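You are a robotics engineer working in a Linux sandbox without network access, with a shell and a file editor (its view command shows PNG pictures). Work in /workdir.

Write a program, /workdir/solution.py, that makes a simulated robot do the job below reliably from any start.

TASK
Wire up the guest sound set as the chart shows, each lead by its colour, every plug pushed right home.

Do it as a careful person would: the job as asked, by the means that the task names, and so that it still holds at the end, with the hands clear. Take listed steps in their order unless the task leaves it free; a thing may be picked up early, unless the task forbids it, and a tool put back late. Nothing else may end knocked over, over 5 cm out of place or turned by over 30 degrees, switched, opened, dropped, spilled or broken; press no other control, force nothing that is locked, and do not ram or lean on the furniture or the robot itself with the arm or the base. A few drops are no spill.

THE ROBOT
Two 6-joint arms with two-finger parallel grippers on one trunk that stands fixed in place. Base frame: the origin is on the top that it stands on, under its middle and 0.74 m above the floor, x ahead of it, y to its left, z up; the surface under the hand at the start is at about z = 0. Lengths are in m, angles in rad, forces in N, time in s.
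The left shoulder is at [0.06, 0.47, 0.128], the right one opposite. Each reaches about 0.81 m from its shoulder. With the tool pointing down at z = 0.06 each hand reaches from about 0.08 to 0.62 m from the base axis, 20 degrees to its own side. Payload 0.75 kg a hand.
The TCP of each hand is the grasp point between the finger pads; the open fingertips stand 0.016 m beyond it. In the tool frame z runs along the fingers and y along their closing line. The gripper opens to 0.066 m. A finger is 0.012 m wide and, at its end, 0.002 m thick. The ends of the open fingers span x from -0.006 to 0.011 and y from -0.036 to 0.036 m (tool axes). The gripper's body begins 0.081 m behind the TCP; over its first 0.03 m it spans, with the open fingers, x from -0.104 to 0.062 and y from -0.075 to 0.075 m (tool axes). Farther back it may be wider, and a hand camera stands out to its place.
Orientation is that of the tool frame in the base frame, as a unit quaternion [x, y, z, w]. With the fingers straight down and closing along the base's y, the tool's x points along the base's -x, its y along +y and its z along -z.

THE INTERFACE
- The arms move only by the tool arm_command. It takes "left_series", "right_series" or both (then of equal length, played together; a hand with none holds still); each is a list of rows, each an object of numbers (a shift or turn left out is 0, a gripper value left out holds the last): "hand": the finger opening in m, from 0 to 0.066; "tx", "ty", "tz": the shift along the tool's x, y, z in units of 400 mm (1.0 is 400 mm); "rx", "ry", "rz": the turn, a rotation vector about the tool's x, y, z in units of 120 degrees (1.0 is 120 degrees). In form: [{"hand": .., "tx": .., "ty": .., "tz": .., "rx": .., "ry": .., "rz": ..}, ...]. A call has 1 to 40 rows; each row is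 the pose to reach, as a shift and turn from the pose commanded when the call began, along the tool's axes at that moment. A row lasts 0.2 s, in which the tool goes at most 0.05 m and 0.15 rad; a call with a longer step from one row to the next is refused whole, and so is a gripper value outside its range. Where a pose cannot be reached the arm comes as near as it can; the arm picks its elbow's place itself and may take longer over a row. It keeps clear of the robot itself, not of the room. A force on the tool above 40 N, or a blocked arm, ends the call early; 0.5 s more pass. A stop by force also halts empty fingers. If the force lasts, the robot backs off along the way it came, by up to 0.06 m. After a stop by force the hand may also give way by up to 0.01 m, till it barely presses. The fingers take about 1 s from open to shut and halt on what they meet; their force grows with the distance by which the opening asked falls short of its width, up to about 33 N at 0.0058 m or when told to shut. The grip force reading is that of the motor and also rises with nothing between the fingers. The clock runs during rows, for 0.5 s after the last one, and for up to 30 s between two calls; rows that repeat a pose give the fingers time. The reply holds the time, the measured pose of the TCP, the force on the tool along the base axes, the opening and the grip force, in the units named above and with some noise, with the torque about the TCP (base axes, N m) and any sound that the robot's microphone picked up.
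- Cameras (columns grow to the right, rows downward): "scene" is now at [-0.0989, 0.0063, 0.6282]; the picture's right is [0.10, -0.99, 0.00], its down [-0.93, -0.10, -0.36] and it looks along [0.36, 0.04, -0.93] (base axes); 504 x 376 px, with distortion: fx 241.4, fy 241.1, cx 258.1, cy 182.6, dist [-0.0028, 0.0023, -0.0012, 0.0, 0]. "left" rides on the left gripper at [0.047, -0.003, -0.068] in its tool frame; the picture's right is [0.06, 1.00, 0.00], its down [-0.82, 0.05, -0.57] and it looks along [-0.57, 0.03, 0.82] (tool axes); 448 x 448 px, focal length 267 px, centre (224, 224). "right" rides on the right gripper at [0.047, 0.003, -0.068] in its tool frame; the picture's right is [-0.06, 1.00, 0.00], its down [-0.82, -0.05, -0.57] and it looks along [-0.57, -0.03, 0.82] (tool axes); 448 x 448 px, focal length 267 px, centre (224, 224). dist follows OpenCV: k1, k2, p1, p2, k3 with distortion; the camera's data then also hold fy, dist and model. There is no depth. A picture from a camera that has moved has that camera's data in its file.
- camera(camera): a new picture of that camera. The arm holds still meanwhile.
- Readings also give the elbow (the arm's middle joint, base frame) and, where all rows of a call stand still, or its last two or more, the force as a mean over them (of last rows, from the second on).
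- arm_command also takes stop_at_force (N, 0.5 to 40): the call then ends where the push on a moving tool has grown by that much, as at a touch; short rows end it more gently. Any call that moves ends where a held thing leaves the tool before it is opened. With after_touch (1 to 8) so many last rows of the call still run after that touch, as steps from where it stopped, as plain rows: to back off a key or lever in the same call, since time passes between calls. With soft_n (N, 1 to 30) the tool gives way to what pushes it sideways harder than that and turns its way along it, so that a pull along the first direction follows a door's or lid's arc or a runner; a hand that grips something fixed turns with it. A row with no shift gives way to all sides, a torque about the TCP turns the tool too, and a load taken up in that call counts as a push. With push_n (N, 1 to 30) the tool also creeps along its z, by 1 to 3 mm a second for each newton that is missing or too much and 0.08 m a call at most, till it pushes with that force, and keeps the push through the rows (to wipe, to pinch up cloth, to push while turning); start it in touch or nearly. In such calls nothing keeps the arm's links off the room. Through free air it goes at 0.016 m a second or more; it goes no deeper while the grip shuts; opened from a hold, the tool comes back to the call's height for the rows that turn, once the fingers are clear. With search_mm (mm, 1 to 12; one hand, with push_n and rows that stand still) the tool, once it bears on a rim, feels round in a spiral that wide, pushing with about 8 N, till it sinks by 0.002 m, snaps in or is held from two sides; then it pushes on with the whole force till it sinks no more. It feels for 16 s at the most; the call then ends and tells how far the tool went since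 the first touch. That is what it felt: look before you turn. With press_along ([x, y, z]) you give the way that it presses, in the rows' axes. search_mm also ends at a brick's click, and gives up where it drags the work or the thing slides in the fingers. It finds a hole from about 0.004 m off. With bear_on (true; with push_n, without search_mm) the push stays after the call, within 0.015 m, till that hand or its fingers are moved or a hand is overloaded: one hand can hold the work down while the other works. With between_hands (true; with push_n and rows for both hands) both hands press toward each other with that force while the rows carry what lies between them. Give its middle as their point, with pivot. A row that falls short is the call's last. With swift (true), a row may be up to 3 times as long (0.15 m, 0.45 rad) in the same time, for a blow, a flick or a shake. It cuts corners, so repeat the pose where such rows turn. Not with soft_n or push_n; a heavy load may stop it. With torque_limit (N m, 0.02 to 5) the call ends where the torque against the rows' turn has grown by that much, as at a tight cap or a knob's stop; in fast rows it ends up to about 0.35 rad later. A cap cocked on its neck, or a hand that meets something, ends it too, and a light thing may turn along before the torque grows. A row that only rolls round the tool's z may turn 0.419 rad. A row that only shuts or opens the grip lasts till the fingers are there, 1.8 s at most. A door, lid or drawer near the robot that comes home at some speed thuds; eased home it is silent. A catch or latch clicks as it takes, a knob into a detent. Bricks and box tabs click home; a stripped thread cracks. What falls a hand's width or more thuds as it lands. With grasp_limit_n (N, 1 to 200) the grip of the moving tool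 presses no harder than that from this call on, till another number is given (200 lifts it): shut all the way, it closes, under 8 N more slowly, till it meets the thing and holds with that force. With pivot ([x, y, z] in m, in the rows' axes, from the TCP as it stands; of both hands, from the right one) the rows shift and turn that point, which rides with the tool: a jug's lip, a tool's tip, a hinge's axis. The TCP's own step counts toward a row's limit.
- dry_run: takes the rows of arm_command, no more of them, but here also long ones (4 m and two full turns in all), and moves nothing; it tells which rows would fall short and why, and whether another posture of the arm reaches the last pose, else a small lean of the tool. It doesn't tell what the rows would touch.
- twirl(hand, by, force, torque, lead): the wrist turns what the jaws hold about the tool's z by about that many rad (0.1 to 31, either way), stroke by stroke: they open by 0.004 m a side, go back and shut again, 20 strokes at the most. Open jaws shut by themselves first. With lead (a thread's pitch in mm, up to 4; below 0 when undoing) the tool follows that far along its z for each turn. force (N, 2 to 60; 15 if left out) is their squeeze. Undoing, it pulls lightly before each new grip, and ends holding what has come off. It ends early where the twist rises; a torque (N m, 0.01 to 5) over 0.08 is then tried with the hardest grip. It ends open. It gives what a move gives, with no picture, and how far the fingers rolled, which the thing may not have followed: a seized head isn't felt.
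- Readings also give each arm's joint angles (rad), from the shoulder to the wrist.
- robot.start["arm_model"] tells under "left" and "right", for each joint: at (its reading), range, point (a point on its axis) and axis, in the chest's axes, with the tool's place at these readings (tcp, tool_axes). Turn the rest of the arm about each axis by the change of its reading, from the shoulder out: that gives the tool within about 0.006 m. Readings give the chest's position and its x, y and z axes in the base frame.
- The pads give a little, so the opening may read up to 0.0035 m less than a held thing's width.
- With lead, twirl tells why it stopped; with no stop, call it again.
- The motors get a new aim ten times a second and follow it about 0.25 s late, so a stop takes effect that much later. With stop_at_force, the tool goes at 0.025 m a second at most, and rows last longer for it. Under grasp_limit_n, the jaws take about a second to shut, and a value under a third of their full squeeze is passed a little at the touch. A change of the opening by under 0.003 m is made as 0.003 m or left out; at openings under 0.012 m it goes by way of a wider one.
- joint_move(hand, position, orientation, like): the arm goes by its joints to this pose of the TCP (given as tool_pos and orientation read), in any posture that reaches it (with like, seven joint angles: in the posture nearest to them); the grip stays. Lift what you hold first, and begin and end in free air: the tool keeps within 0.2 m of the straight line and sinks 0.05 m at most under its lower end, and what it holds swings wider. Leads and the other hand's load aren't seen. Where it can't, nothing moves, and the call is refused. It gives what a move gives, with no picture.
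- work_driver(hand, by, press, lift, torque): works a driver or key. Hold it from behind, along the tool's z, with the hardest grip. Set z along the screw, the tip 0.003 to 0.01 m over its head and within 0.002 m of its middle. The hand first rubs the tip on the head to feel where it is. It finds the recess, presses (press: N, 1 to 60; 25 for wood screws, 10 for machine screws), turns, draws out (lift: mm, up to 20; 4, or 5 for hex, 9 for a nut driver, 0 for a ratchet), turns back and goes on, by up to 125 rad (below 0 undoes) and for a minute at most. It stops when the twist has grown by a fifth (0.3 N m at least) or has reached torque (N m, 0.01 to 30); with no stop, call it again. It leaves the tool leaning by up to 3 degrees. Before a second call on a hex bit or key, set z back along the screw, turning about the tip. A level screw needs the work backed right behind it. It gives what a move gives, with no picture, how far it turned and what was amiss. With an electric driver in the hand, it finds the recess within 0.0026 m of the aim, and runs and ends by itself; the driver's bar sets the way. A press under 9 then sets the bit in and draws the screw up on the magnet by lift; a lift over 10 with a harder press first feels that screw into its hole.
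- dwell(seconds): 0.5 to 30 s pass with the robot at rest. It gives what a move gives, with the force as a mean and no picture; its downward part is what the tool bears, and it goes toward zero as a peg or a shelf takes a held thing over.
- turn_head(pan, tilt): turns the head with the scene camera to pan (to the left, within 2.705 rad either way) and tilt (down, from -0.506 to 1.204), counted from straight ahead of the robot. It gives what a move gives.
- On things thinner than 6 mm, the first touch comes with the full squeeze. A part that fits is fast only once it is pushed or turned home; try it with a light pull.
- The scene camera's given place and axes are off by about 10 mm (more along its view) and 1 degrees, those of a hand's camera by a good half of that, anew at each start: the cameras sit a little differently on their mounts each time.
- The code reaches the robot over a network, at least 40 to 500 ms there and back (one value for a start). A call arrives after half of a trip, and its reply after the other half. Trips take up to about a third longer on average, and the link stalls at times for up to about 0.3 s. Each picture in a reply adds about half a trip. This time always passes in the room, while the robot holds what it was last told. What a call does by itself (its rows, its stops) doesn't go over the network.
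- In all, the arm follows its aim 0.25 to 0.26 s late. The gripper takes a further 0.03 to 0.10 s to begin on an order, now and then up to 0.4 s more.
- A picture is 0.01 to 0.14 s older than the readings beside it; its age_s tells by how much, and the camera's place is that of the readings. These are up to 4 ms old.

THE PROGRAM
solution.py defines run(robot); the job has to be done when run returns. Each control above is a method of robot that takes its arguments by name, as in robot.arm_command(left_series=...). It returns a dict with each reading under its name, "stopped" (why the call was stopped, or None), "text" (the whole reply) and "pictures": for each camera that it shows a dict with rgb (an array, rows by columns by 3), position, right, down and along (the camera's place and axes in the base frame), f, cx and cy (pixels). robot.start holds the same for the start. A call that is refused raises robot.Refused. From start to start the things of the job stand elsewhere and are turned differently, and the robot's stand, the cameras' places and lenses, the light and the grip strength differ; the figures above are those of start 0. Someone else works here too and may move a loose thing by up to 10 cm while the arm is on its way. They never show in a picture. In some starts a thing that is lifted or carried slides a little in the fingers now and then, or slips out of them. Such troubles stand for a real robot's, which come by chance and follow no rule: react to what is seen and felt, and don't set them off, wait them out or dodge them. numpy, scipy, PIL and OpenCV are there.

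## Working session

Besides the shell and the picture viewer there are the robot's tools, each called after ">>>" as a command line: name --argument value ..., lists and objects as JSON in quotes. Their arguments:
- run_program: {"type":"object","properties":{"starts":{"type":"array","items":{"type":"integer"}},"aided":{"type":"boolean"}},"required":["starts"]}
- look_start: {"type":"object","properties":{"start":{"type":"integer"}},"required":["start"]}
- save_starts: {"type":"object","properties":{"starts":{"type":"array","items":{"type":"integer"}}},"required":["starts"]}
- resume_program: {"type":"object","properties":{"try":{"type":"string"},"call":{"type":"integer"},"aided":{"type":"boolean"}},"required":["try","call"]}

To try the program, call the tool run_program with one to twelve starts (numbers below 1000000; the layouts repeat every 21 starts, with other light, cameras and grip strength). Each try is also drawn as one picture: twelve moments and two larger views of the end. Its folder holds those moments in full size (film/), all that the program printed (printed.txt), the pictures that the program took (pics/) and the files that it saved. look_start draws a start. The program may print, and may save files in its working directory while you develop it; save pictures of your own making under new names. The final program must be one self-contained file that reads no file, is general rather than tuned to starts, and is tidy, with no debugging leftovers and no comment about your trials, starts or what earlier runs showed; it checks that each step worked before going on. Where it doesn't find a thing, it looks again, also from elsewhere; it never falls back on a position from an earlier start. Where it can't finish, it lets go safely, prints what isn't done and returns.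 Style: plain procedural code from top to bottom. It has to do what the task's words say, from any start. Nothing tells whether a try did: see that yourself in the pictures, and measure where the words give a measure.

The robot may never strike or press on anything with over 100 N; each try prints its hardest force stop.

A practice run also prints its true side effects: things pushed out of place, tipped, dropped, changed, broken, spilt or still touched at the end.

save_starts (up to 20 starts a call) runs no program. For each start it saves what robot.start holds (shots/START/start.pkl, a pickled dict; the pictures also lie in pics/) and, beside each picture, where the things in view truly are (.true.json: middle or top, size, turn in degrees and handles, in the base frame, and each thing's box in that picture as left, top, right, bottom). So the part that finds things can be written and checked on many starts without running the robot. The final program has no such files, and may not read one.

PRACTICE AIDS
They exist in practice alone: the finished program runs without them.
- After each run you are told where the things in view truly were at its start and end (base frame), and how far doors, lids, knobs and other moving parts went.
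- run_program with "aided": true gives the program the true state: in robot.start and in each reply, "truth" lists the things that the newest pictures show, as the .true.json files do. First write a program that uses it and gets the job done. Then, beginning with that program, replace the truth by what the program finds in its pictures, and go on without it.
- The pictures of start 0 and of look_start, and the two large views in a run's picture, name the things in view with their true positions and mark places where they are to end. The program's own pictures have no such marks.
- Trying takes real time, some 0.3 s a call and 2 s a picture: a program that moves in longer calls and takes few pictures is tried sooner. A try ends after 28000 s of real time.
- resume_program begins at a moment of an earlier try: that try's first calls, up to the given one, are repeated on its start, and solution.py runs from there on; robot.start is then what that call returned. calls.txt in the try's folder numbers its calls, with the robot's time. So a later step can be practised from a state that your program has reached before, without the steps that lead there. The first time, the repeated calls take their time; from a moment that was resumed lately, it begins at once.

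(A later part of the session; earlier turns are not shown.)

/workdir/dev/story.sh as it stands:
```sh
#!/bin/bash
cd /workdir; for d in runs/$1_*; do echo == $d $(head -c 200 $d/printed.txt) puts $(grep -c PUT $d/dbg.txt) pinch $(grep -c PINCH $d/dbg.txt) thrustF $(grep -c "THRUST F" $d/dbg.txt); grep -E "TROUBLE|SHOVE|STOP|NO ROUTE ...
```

>>> run_program --starts '[990009,990010,990011,990012,990013,990014,990015,990016,990017,990001,990004,990022]'

```text
start 990009: the program ran to its end; ended at 759 s after 531 calls; force stops 0; side effects: none; picture: runs/066_start990009/film.png
truly, at the start (base frame, m): yellow lead middle [0.228, 0.192, 0.003]; yellow plug middle [0.199, 0.064, 0.006], turned 154.0 degrees; yellow plug middle [0.236, 0.046, 0.006], turned 154.0 degrees; red lead middle [0.256, 0.329, 0.003]; red plug middle [0.253, 0.182, 0.007], turned 178.0 degrees; red plug middle [0.295, 0.181, 0.007], turned 178.0 degrees; blue lead middle [0.232, -0.186, 0.003]; blue plug middle [0.217, -0.035, 0.007], turned -2.0 degrees; blue plug middle [0.259, -0.037, 0.007], turned -2.0 degrees; purple lead middle [0.144, -0.119, 0.003]; purple plug middle [0.108, 0.018, 0.006], turned 6.0 degrees; purple plug middle [0.15, 0.022, 0.006], turned 6.0 degrees; mic preamp middle [0.355, 0.309, 0.037], turned -81.0 degrees; field recorder middle [0.361, -0.2, 0.031], turned -91.0 degrees; jingle player middle [0.38, 0.435, 0.032], turned -90.0 degrees; audio interface middle [0.38, 0.11, 0.039], turned -90.0 degrees
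truly, at the end (base frame, m): yellow lead middle [0.192, 0.303, 0.012]; yellow plug middle [0.318, 0.195, 0.03], turned -90.0 degrees; yellow plug middle [0.318, 0.435, 0.03], turned -90.0 degrees; red lead middle [0.183, 0.213, 0.014]; red plug middle [0.326, 0.14, 0.03], turned -90.0 degrees; red plug middle [0.326, 0.31, 0.03], turned -90.0 degrees; blue lead middle [0.181, 0.002, 0.013]; blue plug middle [0.326, 0.08, 0.03], turned -90.0 degrees; blue plug middle [0.326, -0.075, 0.03], turned -90.0 degrees; purple lead middle [0.188, -0.088, 0.012]; purple plug middle [0.315, 0.025, 0.029], turned -90.0 degrees; purple plug middle [0.315, -0.198, 0.03], turned -90.0 degrees; jingle player middle [0.381, 0.435, 0.032], turned -90.0 degrees; mic preamp middle [0.381, 0.31, 0.037], turned -90.0 degrees; field recorder middle [0.381, -0.198, 0.031], turned -90.0 degrees; audio interface middle [0.381, 0.11, 0.039], turned -90.0 degrees

start 990010: the program ran to its end; ended at 600 s after 455 calls; force stops 0; side effects: none; picture: runs/066_start990010/film.png
truly, at the start (base frame, m): yellow lead middle [0.142, 0.188, 0.003]; yellow plug middle [0.189, 0.052, 0.006], turned -152.0 degrees; yellow plug middle [0.226, 0.071, 0.006], turned -152.0 degrees; red lead middle [0.345, 0.276, 0.003]; red plug middle [0.325, 0.126, 0.007], turned -180.0 degrees; red plug middle [0.367, 0.126, 0.007], turned -180.0 degrees; blue lead middle [0.314, -0.194, 0.003]; blue plug middle [0.352, -0.047, 0.007], turned -22.0 degrees; blue plug middle [0.391, -0.063, 0.007], turned -22.0 degrees; purple lead middle [0.192, -0.251, 0.003]; purple plug middle [0.232, -0.115, 0.006], turned -25.0 degrees; purple plug middle [0.27, -0.133, 0.006], turned -25.0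 degrees; headphone amp middle [0.467, -0.172, 0.037], turned -90.0 degrees; mic preamp middle [0.464, 0.209, 0.037], turned -84.0 degrees; audio interface middle [0.48, 0.01, 0.039], turned -90.0 degrees; field recorder middle [0.458, -0.311, 0.031], turned -106.0 degrees
truly, at the end (base frame, m): yellow lead middle [0.292, 0.225, 0.014]; yellow plug middle [0.418, 0.095, 0.03], turned -90.0 degrees; yellow plug middle [0.418, 0.354, 0.03], turned -90.0 degrees; red lead middle [0.282, 0.126, 0.012]; red plug middle [0.426, 0.04, 0.03], turned -90.0 degrees; red plug middle [0.426, 0.21, 0.03], turned -90.0 degrees; blue lead middle [0.281, -0.095, 0.013]; blue plug middle [0.426, -0.02, 0.03], turned -90.0 degrees; blue plug middle [0.426, -0.172, 0.03], turned -90.0 degrees; purple lead middle [0.291, -0.199, 0.013]; purple plug middle [0.415, -0.075, 0.03], turned -90.0 degrees; purple plug middle [0.415, -0.322, 0.03], turned -90.0 degrees; jingle player middle [0.481, 0.354, 0.032], turned -90.0 degrees; field recorder middle [0.481, -0.322, 0.031], turned -90.0 degrees; mic preamp middle [0.481, 0.21, 0.037], turned -90.0 degrees; headphone amp middle [0.481, -0.172, 0.037], turned -90.0 degrees

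start 990011: the program ran to its end; ended at 662 s after 454 calls; force stops 0; side effects: none; picture: runs/066_start990011/film.png
truly, at the start (base frame, m): yellow lead middle [0.18, 0.202, 0.003]; yellow plug middle [0.175, 0.058, 0.006], turned -174.0 degrees; yellow plug middle [0.216, 0.063, 0.006], turned -174.0 degrees; red lead middle [0.309, 0.282, 0.003]; red plug middle [0.263, 0.137, 0.007], turned 170.0 degrees; red plug middle [0.304, 0.13, 0.007], turned 171.0 degrees; blue lead middle [0.308, -0.255, 0.003]; blue plug middle [0.271, -0.117, 0.007], turned 22.0 degrees; blue plug middle [0.31, -0.101, 0.007], turned 22.0 degrees; purple lead middle [0.162, -0.183, 0.003]; purple plug middle [0.152, -0.042, 0.006], turned -4.0 degrees; purple plug middle [0.193, -0.045, 0.006], turned -4.0 degrees; mic preamp middle [0.403, 0.198, 0.037], turned -85.0 degrees; headphone amp middle [0.423, -0.184, 0.037], turned -87.0 degrees; audio interface middle [0.424, 0.003, 0.039], turned -92.0 degrees; field recorder middle [0.382, -0.315, 0.031], turned -95.0 degrees
truly, at the end (base frame, m): yellow lead middle [0.242, 0.215, 0.012]; yellow plug middle [0.368, 0.086, 0.03], turned -90.0 degrees; yellow plug middle [0.368, 0.341, 0.03], turned -90.0 degrees; red lead middle [0.232, 0.113, 0.013]; red plug middle [0.376, 0.031, 0.03], turned -90.0 degrees; red plug middle [0.376, 0.196, 0.03], turned -90.0 degrees; blue lead middle [0.241, -0.122, 0.014]; blue plug middle [0.376, -0.029, 0.03], turned -90.0 degrees; blue plug middle [0.376, -0.184, 0.03], turned -90.0 degrees; purple lead middle [0.239, -0.191, 0.012]; purple plug middle [0.365, -0.084, 0.03], turned -90.0 degrees; purple plug middle [0.365, -0.316, 0.03], turned -90.0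 degrees; jingle player middle [0.431, 0.341, 0.032], turned -90.0 degrees; field recorder middle [0.431, -0.316, 0.031], turned -90.0 degrees; mic preamp middle [0.431, 0.196, 0.037], turned -90.0 degrees; headphone amp middle [0.431, -0.184, 0.037], turned -90.0 degrees

start 990012: the program ran to its end; ended at 654 s after 468 calls; force stops 0; side effects: none; picture: runs/066_start990012/film.png
truly, at the start (base frame, m): yellow lead middle [0.205, 0.333, 0.003]; yellow plug middle [0.177, 0.191, 0.006], turned 178.0 degrees; yellow plug middle [0.219, 0.19, 0.006], turned 175.0 degrees; red lead middle [0.249, 0.237, 0.004]; red plug middle [0.275, 0.088, 0.007], turned -163.0 degrees; red plug middle [0.314, 0.101, 0.007], turned -157.0 degrees; blue lead middle [0.29, -0.211, 0.003]; blue plug middle [0.291, -0.059, 0.007], turned -8.0 degrees; blue plug middle [0.333, -0.065, 0.007], turned -8.0 degrees; purple lead middle [0.124, -0.144, 0.003]; purple plug middle [0.139, -0.003, 0.006], turned -15.0 degrees; purple plug middle [0.179, -0.014, 0.006], turned -15.0 degrees; headphone amp middle [0.428, -0.134, 0.037], turned -92.0 degrees; audio interface middle [0.418, 0.06, 0.039], turned -90.0 degrees; mic preamp middle [0.386, 0.25, 0.037], turned -97.0 degrees; field recorder middle [0.401, -0.278, 0.031], turned -98.0 degrees
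truly, at the end (base frame, m): yellow lead middle [0.245, 0.269, 0.014]; yellow plug middle [0.368, 0.145, 0.03], turned -90.0 degrees; yellow plug middle [0.368, 0.411, 0.03], turned -89.0 degrees; red lead middle [0.25, 0.221, 0.013]; red plug middle [0.376, 0.09, 0.03], turned -90.0 degrees; red plug middle [0.376, 0.25, 0.03], turned -90.0 degrees; blue lead middle [0.232, -0.056, 0.012]; blue plug middle [0.376, 0.03, 0.03], turned -90.0 degrees; blue plug middle [0.376, -0.135, 0.03], turned -90.0 degrees; purple lead middle [0.242, -0.153, 0.014]; purple plug middle [0.365, -0.025, 0.03], turned -90.0 degrees; purple plug middle [0.365, -0.28, 0.03], turned -90.0 degrees; jingle player middle [0.431, 0.412, 0.032], turned -90.0 degrees; field recorder middle [0.431, -0.28, 0.031], turned -90.0 degrees; mic preamp middle [0.431, 0.25, 0.037], turned -90.0 degrees; headphone amp middle [0.431, -0.135, 0.037], turned -90.0 degrees

start 990013: the program ran to its end; ended at 666 s after 457 calls; force stops 0; side effects: none; picture: runs/066_start990013/film.png
truly, at the start (base frame, m): yellow lead middle [0.128, 0.184, 0.003]; yellow plug middle [0.078, 0.049, 0.006], turned 168.0 degrees; yellow plug middle [0.119, 0.04, 0.006], turned 168.0 degrees; red lead middle [0.231, 0.249, 0.003]; red plug middle [0.223, 0.098, 0.007], turned -175.0 degrees; red plug middle [0.265, 0.101, 0.007], turned -175.0 degrees; blue lead middle [0.241, -0.229, 0.003]; blue plug middle [0.209, -0.08, 0.007], turned 4.0 degrees; blue plug middle [0.251, -0.077, 0.007], turned 4.0 degrees; purple lead middle [0.108, -0.174, 0.003]; purple plug middle [0.128, -0.034, 0.006], turned -16.0 degrees; purple plug middle [0.168, -0.046, 0.006], turned -16.0 degrees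; headphone amp middle [0.356, -0.185, 0.037], turned -92.0 degrees; mic preamp middle [0.38, 0.205, 0.037], turned -90.0 degrees; audio interface middle [0.348, 0.017, 0.039], turned -87.0 degrees; wiring chart middle [0.538, -0.003, 0.139], turned -90.0 degrees
truly, at the end (base frame, m): yellow lead middle [0.188, 0.219, 0.014]; yellow plug middle [0.318, 0.101, 0.03], turned -90.0 degrees; yellow plug middle [0.318, 0.334, 0.03], turned -90.0 degrees; red lead middle [0.181, 0.128, 0.012]; red plug middle [0.326, 0.046, 0.03], turned -90.0 degrees; red plug middle [0.326, 0.205, 0.03], turned -90.0 degrees; blue lead middle [0.191, -0.12, 0.014]; blue plug middle [0.326, -0.014, 0.03], turned -90.0 degrees; blue plug middle [0.326, -0.185, 0.03], turned -90.0 degrees; purple lead middle [0.191, -0.186, 0.013]; purple plug middle [0.315, -0.069, 0.03], turned -90.0 degrees; purple plug middle [0.316, -0.315, 0.03], turned -90.0 degrees; jingle player middle [0.381, 0.334, 0.032], turned -90.0 degrees; field recorder middle [0.381, -0.316, 0.031], turned -90.0 degrees; mic preamp middle [0.381, 0.205, 0.037], turned -90.0 degrees; headphone amp middle [0.381, -0.185, 0.037], turned -90.0 degrees

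start 990014: the program ran to its end; ended at 613 s after 467 calls; force stops 0; side effects: none; picture: runs/066_start990014/film.png
truly, at the start (base frame, m): yellow lead middle [0.103, 0.204, 0.003]; yellow plug middle [0.1, 0.06, 0.006], turned -173.0 degrees; yellow plug middle [0.141, 0.065, 0.006], turned -173.0 degrees; red lead middle [0.26, 0.219, 0.003]; red plug middle [0.214, 0.074, 0.007], turned 171.0 degrees; red plug middle [0.255, 0.067, 0.007], turned 171.0 degrees; blue lead middle [0.235, -0.183, 0.004]; blue plug middle [0.2, -0.038, 0.007], turned 11.0 degrees; blue plug middle [0.242, -0.03, 0.007], turned 11.0 degrees; purple lead middle [0.191, -0.237, 0.003]; purple plug middle [0.11, -0.122, 0.006], turned 27.0 degrees; purple plug middle [0.147, -0.103, 0.006], turned 27.0 degrees; mic preamp middle [0.358, 0.196, 0.037], turned -88.0 degrees; headphone amp middle [0.373, -0.182, 0.037], turned -86.0 degrees; audio interface middle [0.346, 0.008, 0.039], turned -96.0 degrees; wiring chart middle [0.537, 0.036, 0.139], turned -88.0 degrees
truly, at the end (base frame, m): yellow lead middle [0.189, 0.219, 0.014]; yellow plug middle [0.318, 0.098, 0.03], turned -90.0 degrees; yellow plug middle [0.318, 0.337, 0.03], turned -90.0 degrees; red lead middle [0.181, 0.123, 0.012]; red plug middle [0.326, 0.043, 0.03], turned -90.0 degrees; red plug middle [0.325, 0.197, 0.03], turned -90.0 degrees; blue lead middle [0.182, -0.096, 0.012]; blue plug middle [0.326, -0.017, 0.03], turned -90.0 degrees; blue plug middle [0.326, -0.181, 0.03], turned -90.0 degrees; purple lead middle [0.19, -0.194, 0.014]; purple plug middle [0.316, -0.072, 0.03], turned -90.0 degrees; purple plug middle [0.316, -0.312, 0.03], turned -90.0 degrees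; jingle player middle [0.381, 0.337, 0.032], turned -90.0 degrees; field recorder middle [0.381, -0.312, 0.031], turned -90.0 degrees; mic preamp middle [0.38, 0.197, 0.037], turned -90.0 degrees; headphone amp middle [0.381, -0.181, 0.037], turned -90.0 degrees

start 990015: the program ran to its end; ended at 727 s after 516 calls; force stops 0; side effects: none; picture: runs/066_start990015/film.png
truly, at the start (base frame, m): yellow lead middle [0.129, 0.25, 0.003]; yellow plug middle [0.134, 0.106, 0.006], turned -170.0 degrees; yellow plug middle [0.175, 0.113, 0.006], turned -170.0 degrees; red lead middle [0.231, 0.188, 0.003]; red plug middle [0.248, 0.038, 0.007], turned -166.0 degrees; red plug middle [0.288, 0.048, 0.007], turned -165.0 degrees; blue lead middle [0.217, -0.299, 0.003]; blue plug middle [0.23, -0.148, 0.007], turned -13.0 degrees; blue plug middle [0.272, -0.157, 0.007], turned -13.0 degrees; purple lead middle [0.107, -0.198, 0.003]; purple plug middle [0.096, -0.057, 0.006], turned -4.0 degrees; purple plug middle [0.138, -0.061, 0.006], turned -4.0 degrees; headphone amp middle [0.359, -0.178, 0.037], turned -99.0 degrees; mic preamp middle [0.322, 0.21, 0.037], turned -88.0 degrees; audio interface middle [0.379, 0.014, 0.039], turned -90.0 degrees; field recorder middle [0.346, -0.313, 0.031], turned -108.0 degrees
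truly, at the end (base frame, m): yellow lead middle [0.189, 0.218, 0.012]; yellow plug middle [0.318, 0.099, 0.03], turned -90.0 degrees; yellow plug middle [0.318, 0.335, 0.03], turned -90.0 degrees; red lead middle [0.181, 0.126, 0.013]; red plug middle [0.326, 0.044, 0.03], turned -90.0 degrees; red plug middle [0.326, 0.207, 0.03], turned -90.0 degrees; blue lead middle [0.192, -0.121, 0.014]; blue plug middle [0.326, -0.016, 0.03], turned -90.0 degrees; blue plug middle [0.326, -0.181, 0.03], turned -90.0 degrees; purple lead middle [0.192, -0.192, 0.013]; purple plug middle [0.315, -0.071, 0.03], turned -90.0 degrees; purple plug middle [0.315, -0.325, 0.03], turned -90.0 degrees; jingle player middle [0.381, 0.334, 0.032], turned -90.0 degrees; field recorder middle [0.381, -0.325, 0.031], turned -90.0 degrees; mic preamp middle [0.381, 0.207, 0.037], turned -90.0 degrees; headphone amp middle [0.381, -0.181, 0.037], turned -90.0 degrees

start 990016: the program ran to its end; ended at 816 s after 459 calls; force stops 0; side effects: none; picture: runs/066_start990016/film.png
truly, at the start (base frame, m): yellow lead middle [0.152, 0.25, 0.005]; yellow plug middle [0.093, 0.123, 0.006], turned 168.0 degrees; yellow plug middle [0.134, 0.104, 0.006], turned 174.0 degrees; red lead middle [0.187, 0.213, 0.004]; red plug middle [0.225, 0.067, 0.007], turned -160.0 degrees; red plug middle [0.264, 0.082, 0.007], turned -155.0 degrees; blue lead middle [0.278, -0.223, 0.005]; blue plug middle [0.252, -0.078, 0.007], turned 10.0 degrees; blue plug middle [0.294, -0.07, 0.007], turned 10.0 degrees; purple lead middle [0.167, -0.169, 0.003]; purple plug middle [0.098, -0.046, 0.006], turned 21.0 degrees; purple plug middle [0.137, -0.031, 0.006], turned 21.0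 degrees; headphone amp middle [0.363, -0.184, 0.037], turned -98.0 degrees; audio interface middle [0.379, 0.006, 0.039], turned -89.0 degrees; mic preamp middle [0.368, 0.188, 0.037], turned -90.0 degrees; wiring chart middle [0.549, 0.02, 0.139], turned -91.0 degrees
truly, at the end (base frame, m): yellow lead middle [0.187, 0.204, 0.012]; yellow plug middle [0.318, 0.092, 0.03], turned -90.0 degrees; yellow plug middle [0.318, 0.314, 0.03], turned -90.0 degrees; red lead middle [0.18, 0.113, 0.013]; red plug middle [0.326, 0.036, 0.03], turned -90.0 degrees; red plug middle [0.326, 0.188, 0.03], turned -90.0 degrees; blue lead middle [0.18, -0.098, 0.015]; blue plug middle [0.326, -0.024, 0.03], turned -90.0 degrees; blue plug middle [0.326, -0.186, 0.03], turned -90.0 degrees; purple lead middle [0.189, -0.198, 0.013]; purple plug middle [0.315, -0.079, 0.03], turned -90.0 degrees; purple plug middle [0.316, -0.314, 0.03], turned -90.0 degrees; jingle player middle [0.381, 0.314, 0.032], turned -90.0 degrees; field recorder middle [0.381, -0.315, 0.031], turned -90.0 degrees; mic preamp middle [0.381, 0.188, 0.037], turned -90.0 degrees; headphone amp middle [0.381, -0.186, 0.037], turned -90.0 degrees

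start 990017: the program ran to its end; ended at 670 s after 495 calls; force stops 0; side effects: none; picture: runs/066_start990017/film.png
truly, at the start (base frame, m): yellow lead middle [0.159, 0.226, 0.003]; yellow plug middle [0.14, 0.083, 0.006], turned -179.0 degrees; yellow plug middle [0.182, 0.084, 0.006], turned -179.0 degrees; red lead middle [0.253, 0.255, 0.003]; red plug middle [0.22, 0.107, 0.007], turned 175.0 degrees; red plug middle [0.261, 0.103, 0.007], turned 175.0 degrees; blue lead middle [0.181, -0.188, 0.004]; blue plug middle [0.214, -0.041, 0.007], turned -15.0 degrees; blue plug middle [0.253, -0.054, 0.007], turned -21.0 degrees; purple lead middle [0.124, -0.131, 0.004]; purple plug middle [0.078, 0.003, 0.006], turned 11.0 degrees; purple plug middle [0.12, 0.01, 0.006], turned 7.0 degrees; headphone amp middle [0.344, -0.188, 0.037], turned -83.0 degrees; audio interface middle [0.354, 0.015, 0.039], turned -85.0 degrees; mic preamp middle [0.333, 0.211, 0.037], turned -79.0 degrees; wiring chart middle [0.542, 0.006, 0.139], turned -89.0 degrees
truly, at the end (base frame, m): yellow lead middle [0.19, 0.222, 0.012]; yellow plug middle [0.318, 0.101, 0.03], turned -90.0 degrees; yellow plug middle [0.318, 0.343, 0.03], turned -90.0 degrees; red lead middle [0.182, 0.129, 0.013]; red plug middle [0.326, 0.046, 0.03], turned -90.0 degrees; red plug middle [0.326, 0.215, 0.03], turned -90.0 degrees; blue lead middle [0.232, -0.169, 0.015]; blue plug middle [0.326, -0.014, 0.03], turned -90.0 degrees; blue plug middle [0.326, -0.186, 0.03], turned -90.0 degrees; purple lead middle [0.215, -0.191, 0.02]; purple plug middle [0.315, -0.07, 0.03], turned -90.0 degrees; purple plug middle [0.316, -0.322, 0.03], turned -91.0 degrees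; jingle player middle [0.381, 0.343, 0.032], turned -90.0 degrees; field recorder middle [0.381, -0.322, 0.031], turned -90.0 degrees; mic preamp middle [0.381, 0.215, 0.037], turned -90.0 degrees; headphone amp middle [0.381, -0.186, 0.037], turned -90.0 degrees

start 990001: the program ran to its end; ended at 745 s after 508 calls; force stops 0; side effects: none; picture: runs/066_start990001/film.png
truly, at the start (base frame, m): yellow lead middle [0.19, 0.209, 0.004]; yellow plug middle [0.102, 0.095, 0.006], turned 150.0 degrees; yellow plug middle [0.138, 0.075, 0.006], turned 152.0 degrees; red lead middle [0.253, 0.261, 0.004]; red plug middle [0.232, 0.115, 0.007], turned 175.0 degrees; red plug middle [0.27, 0.107, 0.007], turned -180.0 degrees; blue lead middle [0.211, -0.218, 0.003]; blue plug middle [0.21, -0.066, 0.007], turned -7.0 degrees; blue plug middle [0.252, -0.072, 0.007], turned -7.0 degrees; purple lead middle [0.14, -0.178, 0.003]; purple plug middle [0.095, -0.044, 0.006], turned 10.0 degrees; purple plug middle [0.136, -0.037, 0.006], turned 10.0 degrees; mic preamp middle [0.358, 0.21, 0.037], turned -97.0 degrees; audio interface middle [0.355, 0.018, 0.039], turned -84.0 degrees; jingle player middle [0.373, 0.336, 0.032], turned -89.0 degrees; headphone amp middle [0.376, -0.173, 0.037], turned -89.0 degrees
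truly, at the end (base frame, m): yellow lead middle [0.213, 0.232, 0.023]; yellow plug middle [0.318, 0.106, 0.03], turned -91.0 degrees; yellow plug middle [0.317, 0.335, 0.03], turned -89.0 degrees; red lead middle [0.232, 0.198, 0.019]; red plug middle [0.326, 0.051, 0.03], turned -90.0 degrees; red plug middle [0.326, 0.206, 0.03], turned -90.0 degrees; blue lead middle [0.19, -0.112, 0.015]; blue plug middle [0.326, -0.01, 0.03], turned -90.0 degrees; blue plug middle [0.326, -0.173, 0.03], turned -90.0 degrees; purple lead middle [0.189, -0.175, 0.013]; purple plug middle [0.315, -0.065, 0.03], turned -90.0 degrees; purple plug middle [0.316, -0.3, 0.03], turned -90.0 degrees; jingle player middle [0.38, 0.335, 0.032], turned -90.0 degrees; field recorder middle [0.381, -0.3, 0.031], turned -90.0 degrees; mic preamp middle [0.381, 0.207, 0.037], turned -90.0 degrees; headphone amp middle [0.381, -0.173, 0.037], turned -90.0 degrees

start 990004: the program ran to its end; ended at 764 s after 497 calls; force stops 0; side effects: none; picture: runs/066_start990004/film.png
truly, at the start (base frame, m): yellow lead middle [0.225, 0.295, 0.003]; yellow plug middle [0.145, 0.176, 0.006], turned 155.0 degrees; yellow plug middle [0.183, 0.158, 0.006], turned 155.0 degrees; red lead middle [0.288, 0.298, 0.035]; red plug middle [0.233, 0.164, 0.007], turned 171.0 degrees; red plug middle [0.275, 0.158, 0.007], turned 171.0 degrees; blue lead middle [0.17, -0.26, 0.003]; blue plug middle [0.238, -0.124, 0.007], turned -35.0 degrees; blue plug middle [0.273, -0.148, 0.007], turned -35.0 degrees; purple lead middle [0.084, -0.223, 0.003]; purple plug middle [0.103, -0.083, 0.006], turned -16.0 degrees; purple plug middle [0.143, -0.094, 0.006], turned -16.0 degrees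; mic preamp middle [0.367, 0.203, 0.037], turned -95.0 degrees; headphone amp middle [0.368, -0.179, 0.037], turned -91.0 degrees; audio interface middle [0.38, 0.01, 0.039], turned -90.0 degrees; wiring chart middle [0.542, 0.01, 0.139], turned -90.0 degrees
truly, at the end (base frame, m): yellow lead middle [0.189, 0.212, 0.015]; yellow plug middle [0.318, 0.095, 0.03], turned -90.0 degrees; yellow plug middle [0.318, 0.333, 0.03], turned -90.0 degrees; red lead middle [0.205, 0.177, 0.017]; red plug middle [0.326, 0.04, 0.03], turned -90.0 degrees; red plug middle [0.326, 0.201, 0.03], turned -90.0 degrees; blue lead middle [0.181, -0.104, 0.012]; blue plug middle [0.326, -0.02, 0.03], turned -90.0 degrees; blue plug middle [0.326, -0.18, 0.03], turned -90.0 degrees; purple lead middle [0.189, -0.196, 0.013]; purple plug middle [0.315, -0.075, 0.029], turned -90.0 degrees; purple plug middle [0.315, -0.315, 0.03], turned -90.0 degrees; field recorder middle [0.381, -0.315, 0.031], turned -90.0 degrees; jingle player middle [0.381, 0.333, 0.032], turned -90.0 degrees; mic preamp middle [0.381, 0.201, 0.037], turned -90.0 degrees; headphone amp middle [0.381, -0.18, 0.037], turned -90.0 degrees

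start 990022: the program ran to its end; ended at 624 s after 507 calls; force stops 0; side effects: none; picture: runs/066_start990022/film.png
truly, at the start (base frame, m): yellow lead middle [0.19, 0.209, 0.004]; yellow plug middle [0.102, 0.095, 0.006], turned 150.0 degrees; yellow plug middle [0.138, 0.075, 0.006], turned 152.0 degrees; red lead middle [0.253, 0.261, 0.004]; red plug middle [0.232, 0.115, 0.007], turned 175.0 degrees; red plug middle [0.27, 0.107, 0.007], turned -180.0 degrees; blue lead middle [0.211, -0.218, 0.003]; blue plug middle [0.21, -0.067, 0.007], turned -8.0 degrees; blue plug middle [0.252, -0.072, 0.007], turned -7.0 degrees; purple lead middle [0.14, -0.178, 0.003]; purple plug middle [0.095, -0.044, 0.006], turned 10.0 degrees; purple plug middle [0.136, -0.037, 0.006], turned 10.0 degrees; headphone amp middle [0.376, -0.173, 0.037], turned -89.0 degrees; mic preamp middle [0.358, 0.21, 0.037], turned -97.0 degrees; audio interface middle [0.355, 0.018, 0.039], turned -84.0 degrees; field recorder middle [0.368, -0.296, 0.031], turned -99.0 degrees
truly, at the end (base frame, m): yellow lead middle [0.221, 0.239, 0.023]; yellow plug middle [0.318, 0.106, 0.03], turned -91.0 degrees; yellow plug middle [0.318, 0.335, 0.03], turned -90.0 degrees; red lead middle [0.237, 0.198, 0.02]; red plug middle [0.326, 0.05, 0.03], turned -90.0 degrees; red plug middle [0.326, 0.207, 0.03], turned -90.0 degrees; blue lead middle [0.19, -0.112, 0.015]; blue plug middle [0.326, -0.01, 0.03], turned -90.0 degrees; blue plug middle [0.326, -0.173, 0.03], turned -90.0 degrees; purple lead middle [0.189, -0.175, 0.013]; purple plug middle [0.315, -0.065, 0.03], turned -89.0 degrees; purple plug middle [0.315, -0.3, 0.03], turned -91.0 degrees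; jingle player middle [0.381, 0.336, 0.032], turned -90.0 degrees; field recorder middle [0.381, -0.3, 0.031], turned -90.0 degrees; mic preamp middle [0.381, 0.207, 0.037], turned -90.0 degrees; headphone amp middle [0.381, -0.173, 0.037], turned -90.0 degrees
```

```bash
cd /workdir; dev/story.sh 066
```

```text
== runs/066_start990001 puts 1 pinch 0 thrustF 2
[180] SHOVE
[290] SHOVE
== runs/066_start990004 puts 2 pinch 0 thrustF 1
== runs/066_start990009 puts 2 pinch 0 thrustF 3
[401] SHOVE
== runs/066_start990010 puts 0 pinch 0 thrustF 0
== runs/066_start990011 puts 0 pinch 0 thrustF 0
== runs/066_start990012 puts 0 pinch 0 thrustF 1
[349] SHOVE
== runs/066_start990013 puts 0 pinch 0 thrustF 0
== runs/066_start990014 puts 0 pinch 0 thrustF 1
== runs/066_start990015 puts 0 pinch 0 thrustF 3
[346] SHOVE
== runs/066_start990016 puts 0 pinch 0 thrustF 1
== runs/066_start990017 puts 2 pinch 0 thrustF 0
== runs/066_start990022 puts 1 pinch 0 thrustF 1
[404] STOP stopped in row 2 (right hand): the arm was blocked; the commanded pose is now the measured one
```

```bash
cd /workdir; cat src/[0-9]*.py > solution.py; python3 dev/lint.py; cmp solution.py final_066.py && echo same; wc -l solution.py; ls src dev
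```

```text
unused top ['run']
attrs never read {None}
lines 1647 longest 129 over130 0
same
1647 solution.py
dev:
an1.py
an2.py
an3.py
an4.py
base.py
boxcal.py
c.py
col1.py
devsrc.py
ed.py
err1.py
fing.py
fing2.py
fing3.py
first.pkl
full.py
full_shove.py
held_pics.pkl
kin.py
ld.py
lint.py
logger.py
mk.sh
mont.py
mounts.pkl
only.py
plugcal.py
pnp0.py
poses.pkl
r.py
r_heads.py
r_hook.py
r_knot.py
r_read.py
r_shove.py
r_thread.py
rect0.py
replay.py
show.py
small.py
small2.py
stiff.py
stiff2.py
story.sh
sum.sh
t_bias.py
t_box.py
t_chart.py
t_dep.py
t_elbow.py
t_first.py
t_first2.py
t_hook.py
t_hook2.py
t_ik.py
t_lag.py
t_mount.py
t_mount2.py
t_moved.py
t_offset.py
t_plug.py
t_scene.py
t_scene2.py
t_shoves.py
t_slide.py
t_thread.py
t_thread2.py
t_thread3.py
t_thread4.py
t_thread5.py
t_thread6.py
t_thread7.py
t_usb.py
thread.pkl
thread_pics.pkl
v1.py
v2.py
x1.py
x10.py
x11.py
x12.py
x13.py
x2.py
x3.py
x4.py
x5.py
x6.py
x6a.py
x7.py
x8.py
x9.py
x_common.py

src:
00_head.py
10_motion.py
20_edges.py
30_fingers.py
40_world.py
50_plugs.py
55_scene.py
57_chart.py
60_room.py
70_boxes.py
80_pick.py
85_insert.py
90_job.py
```

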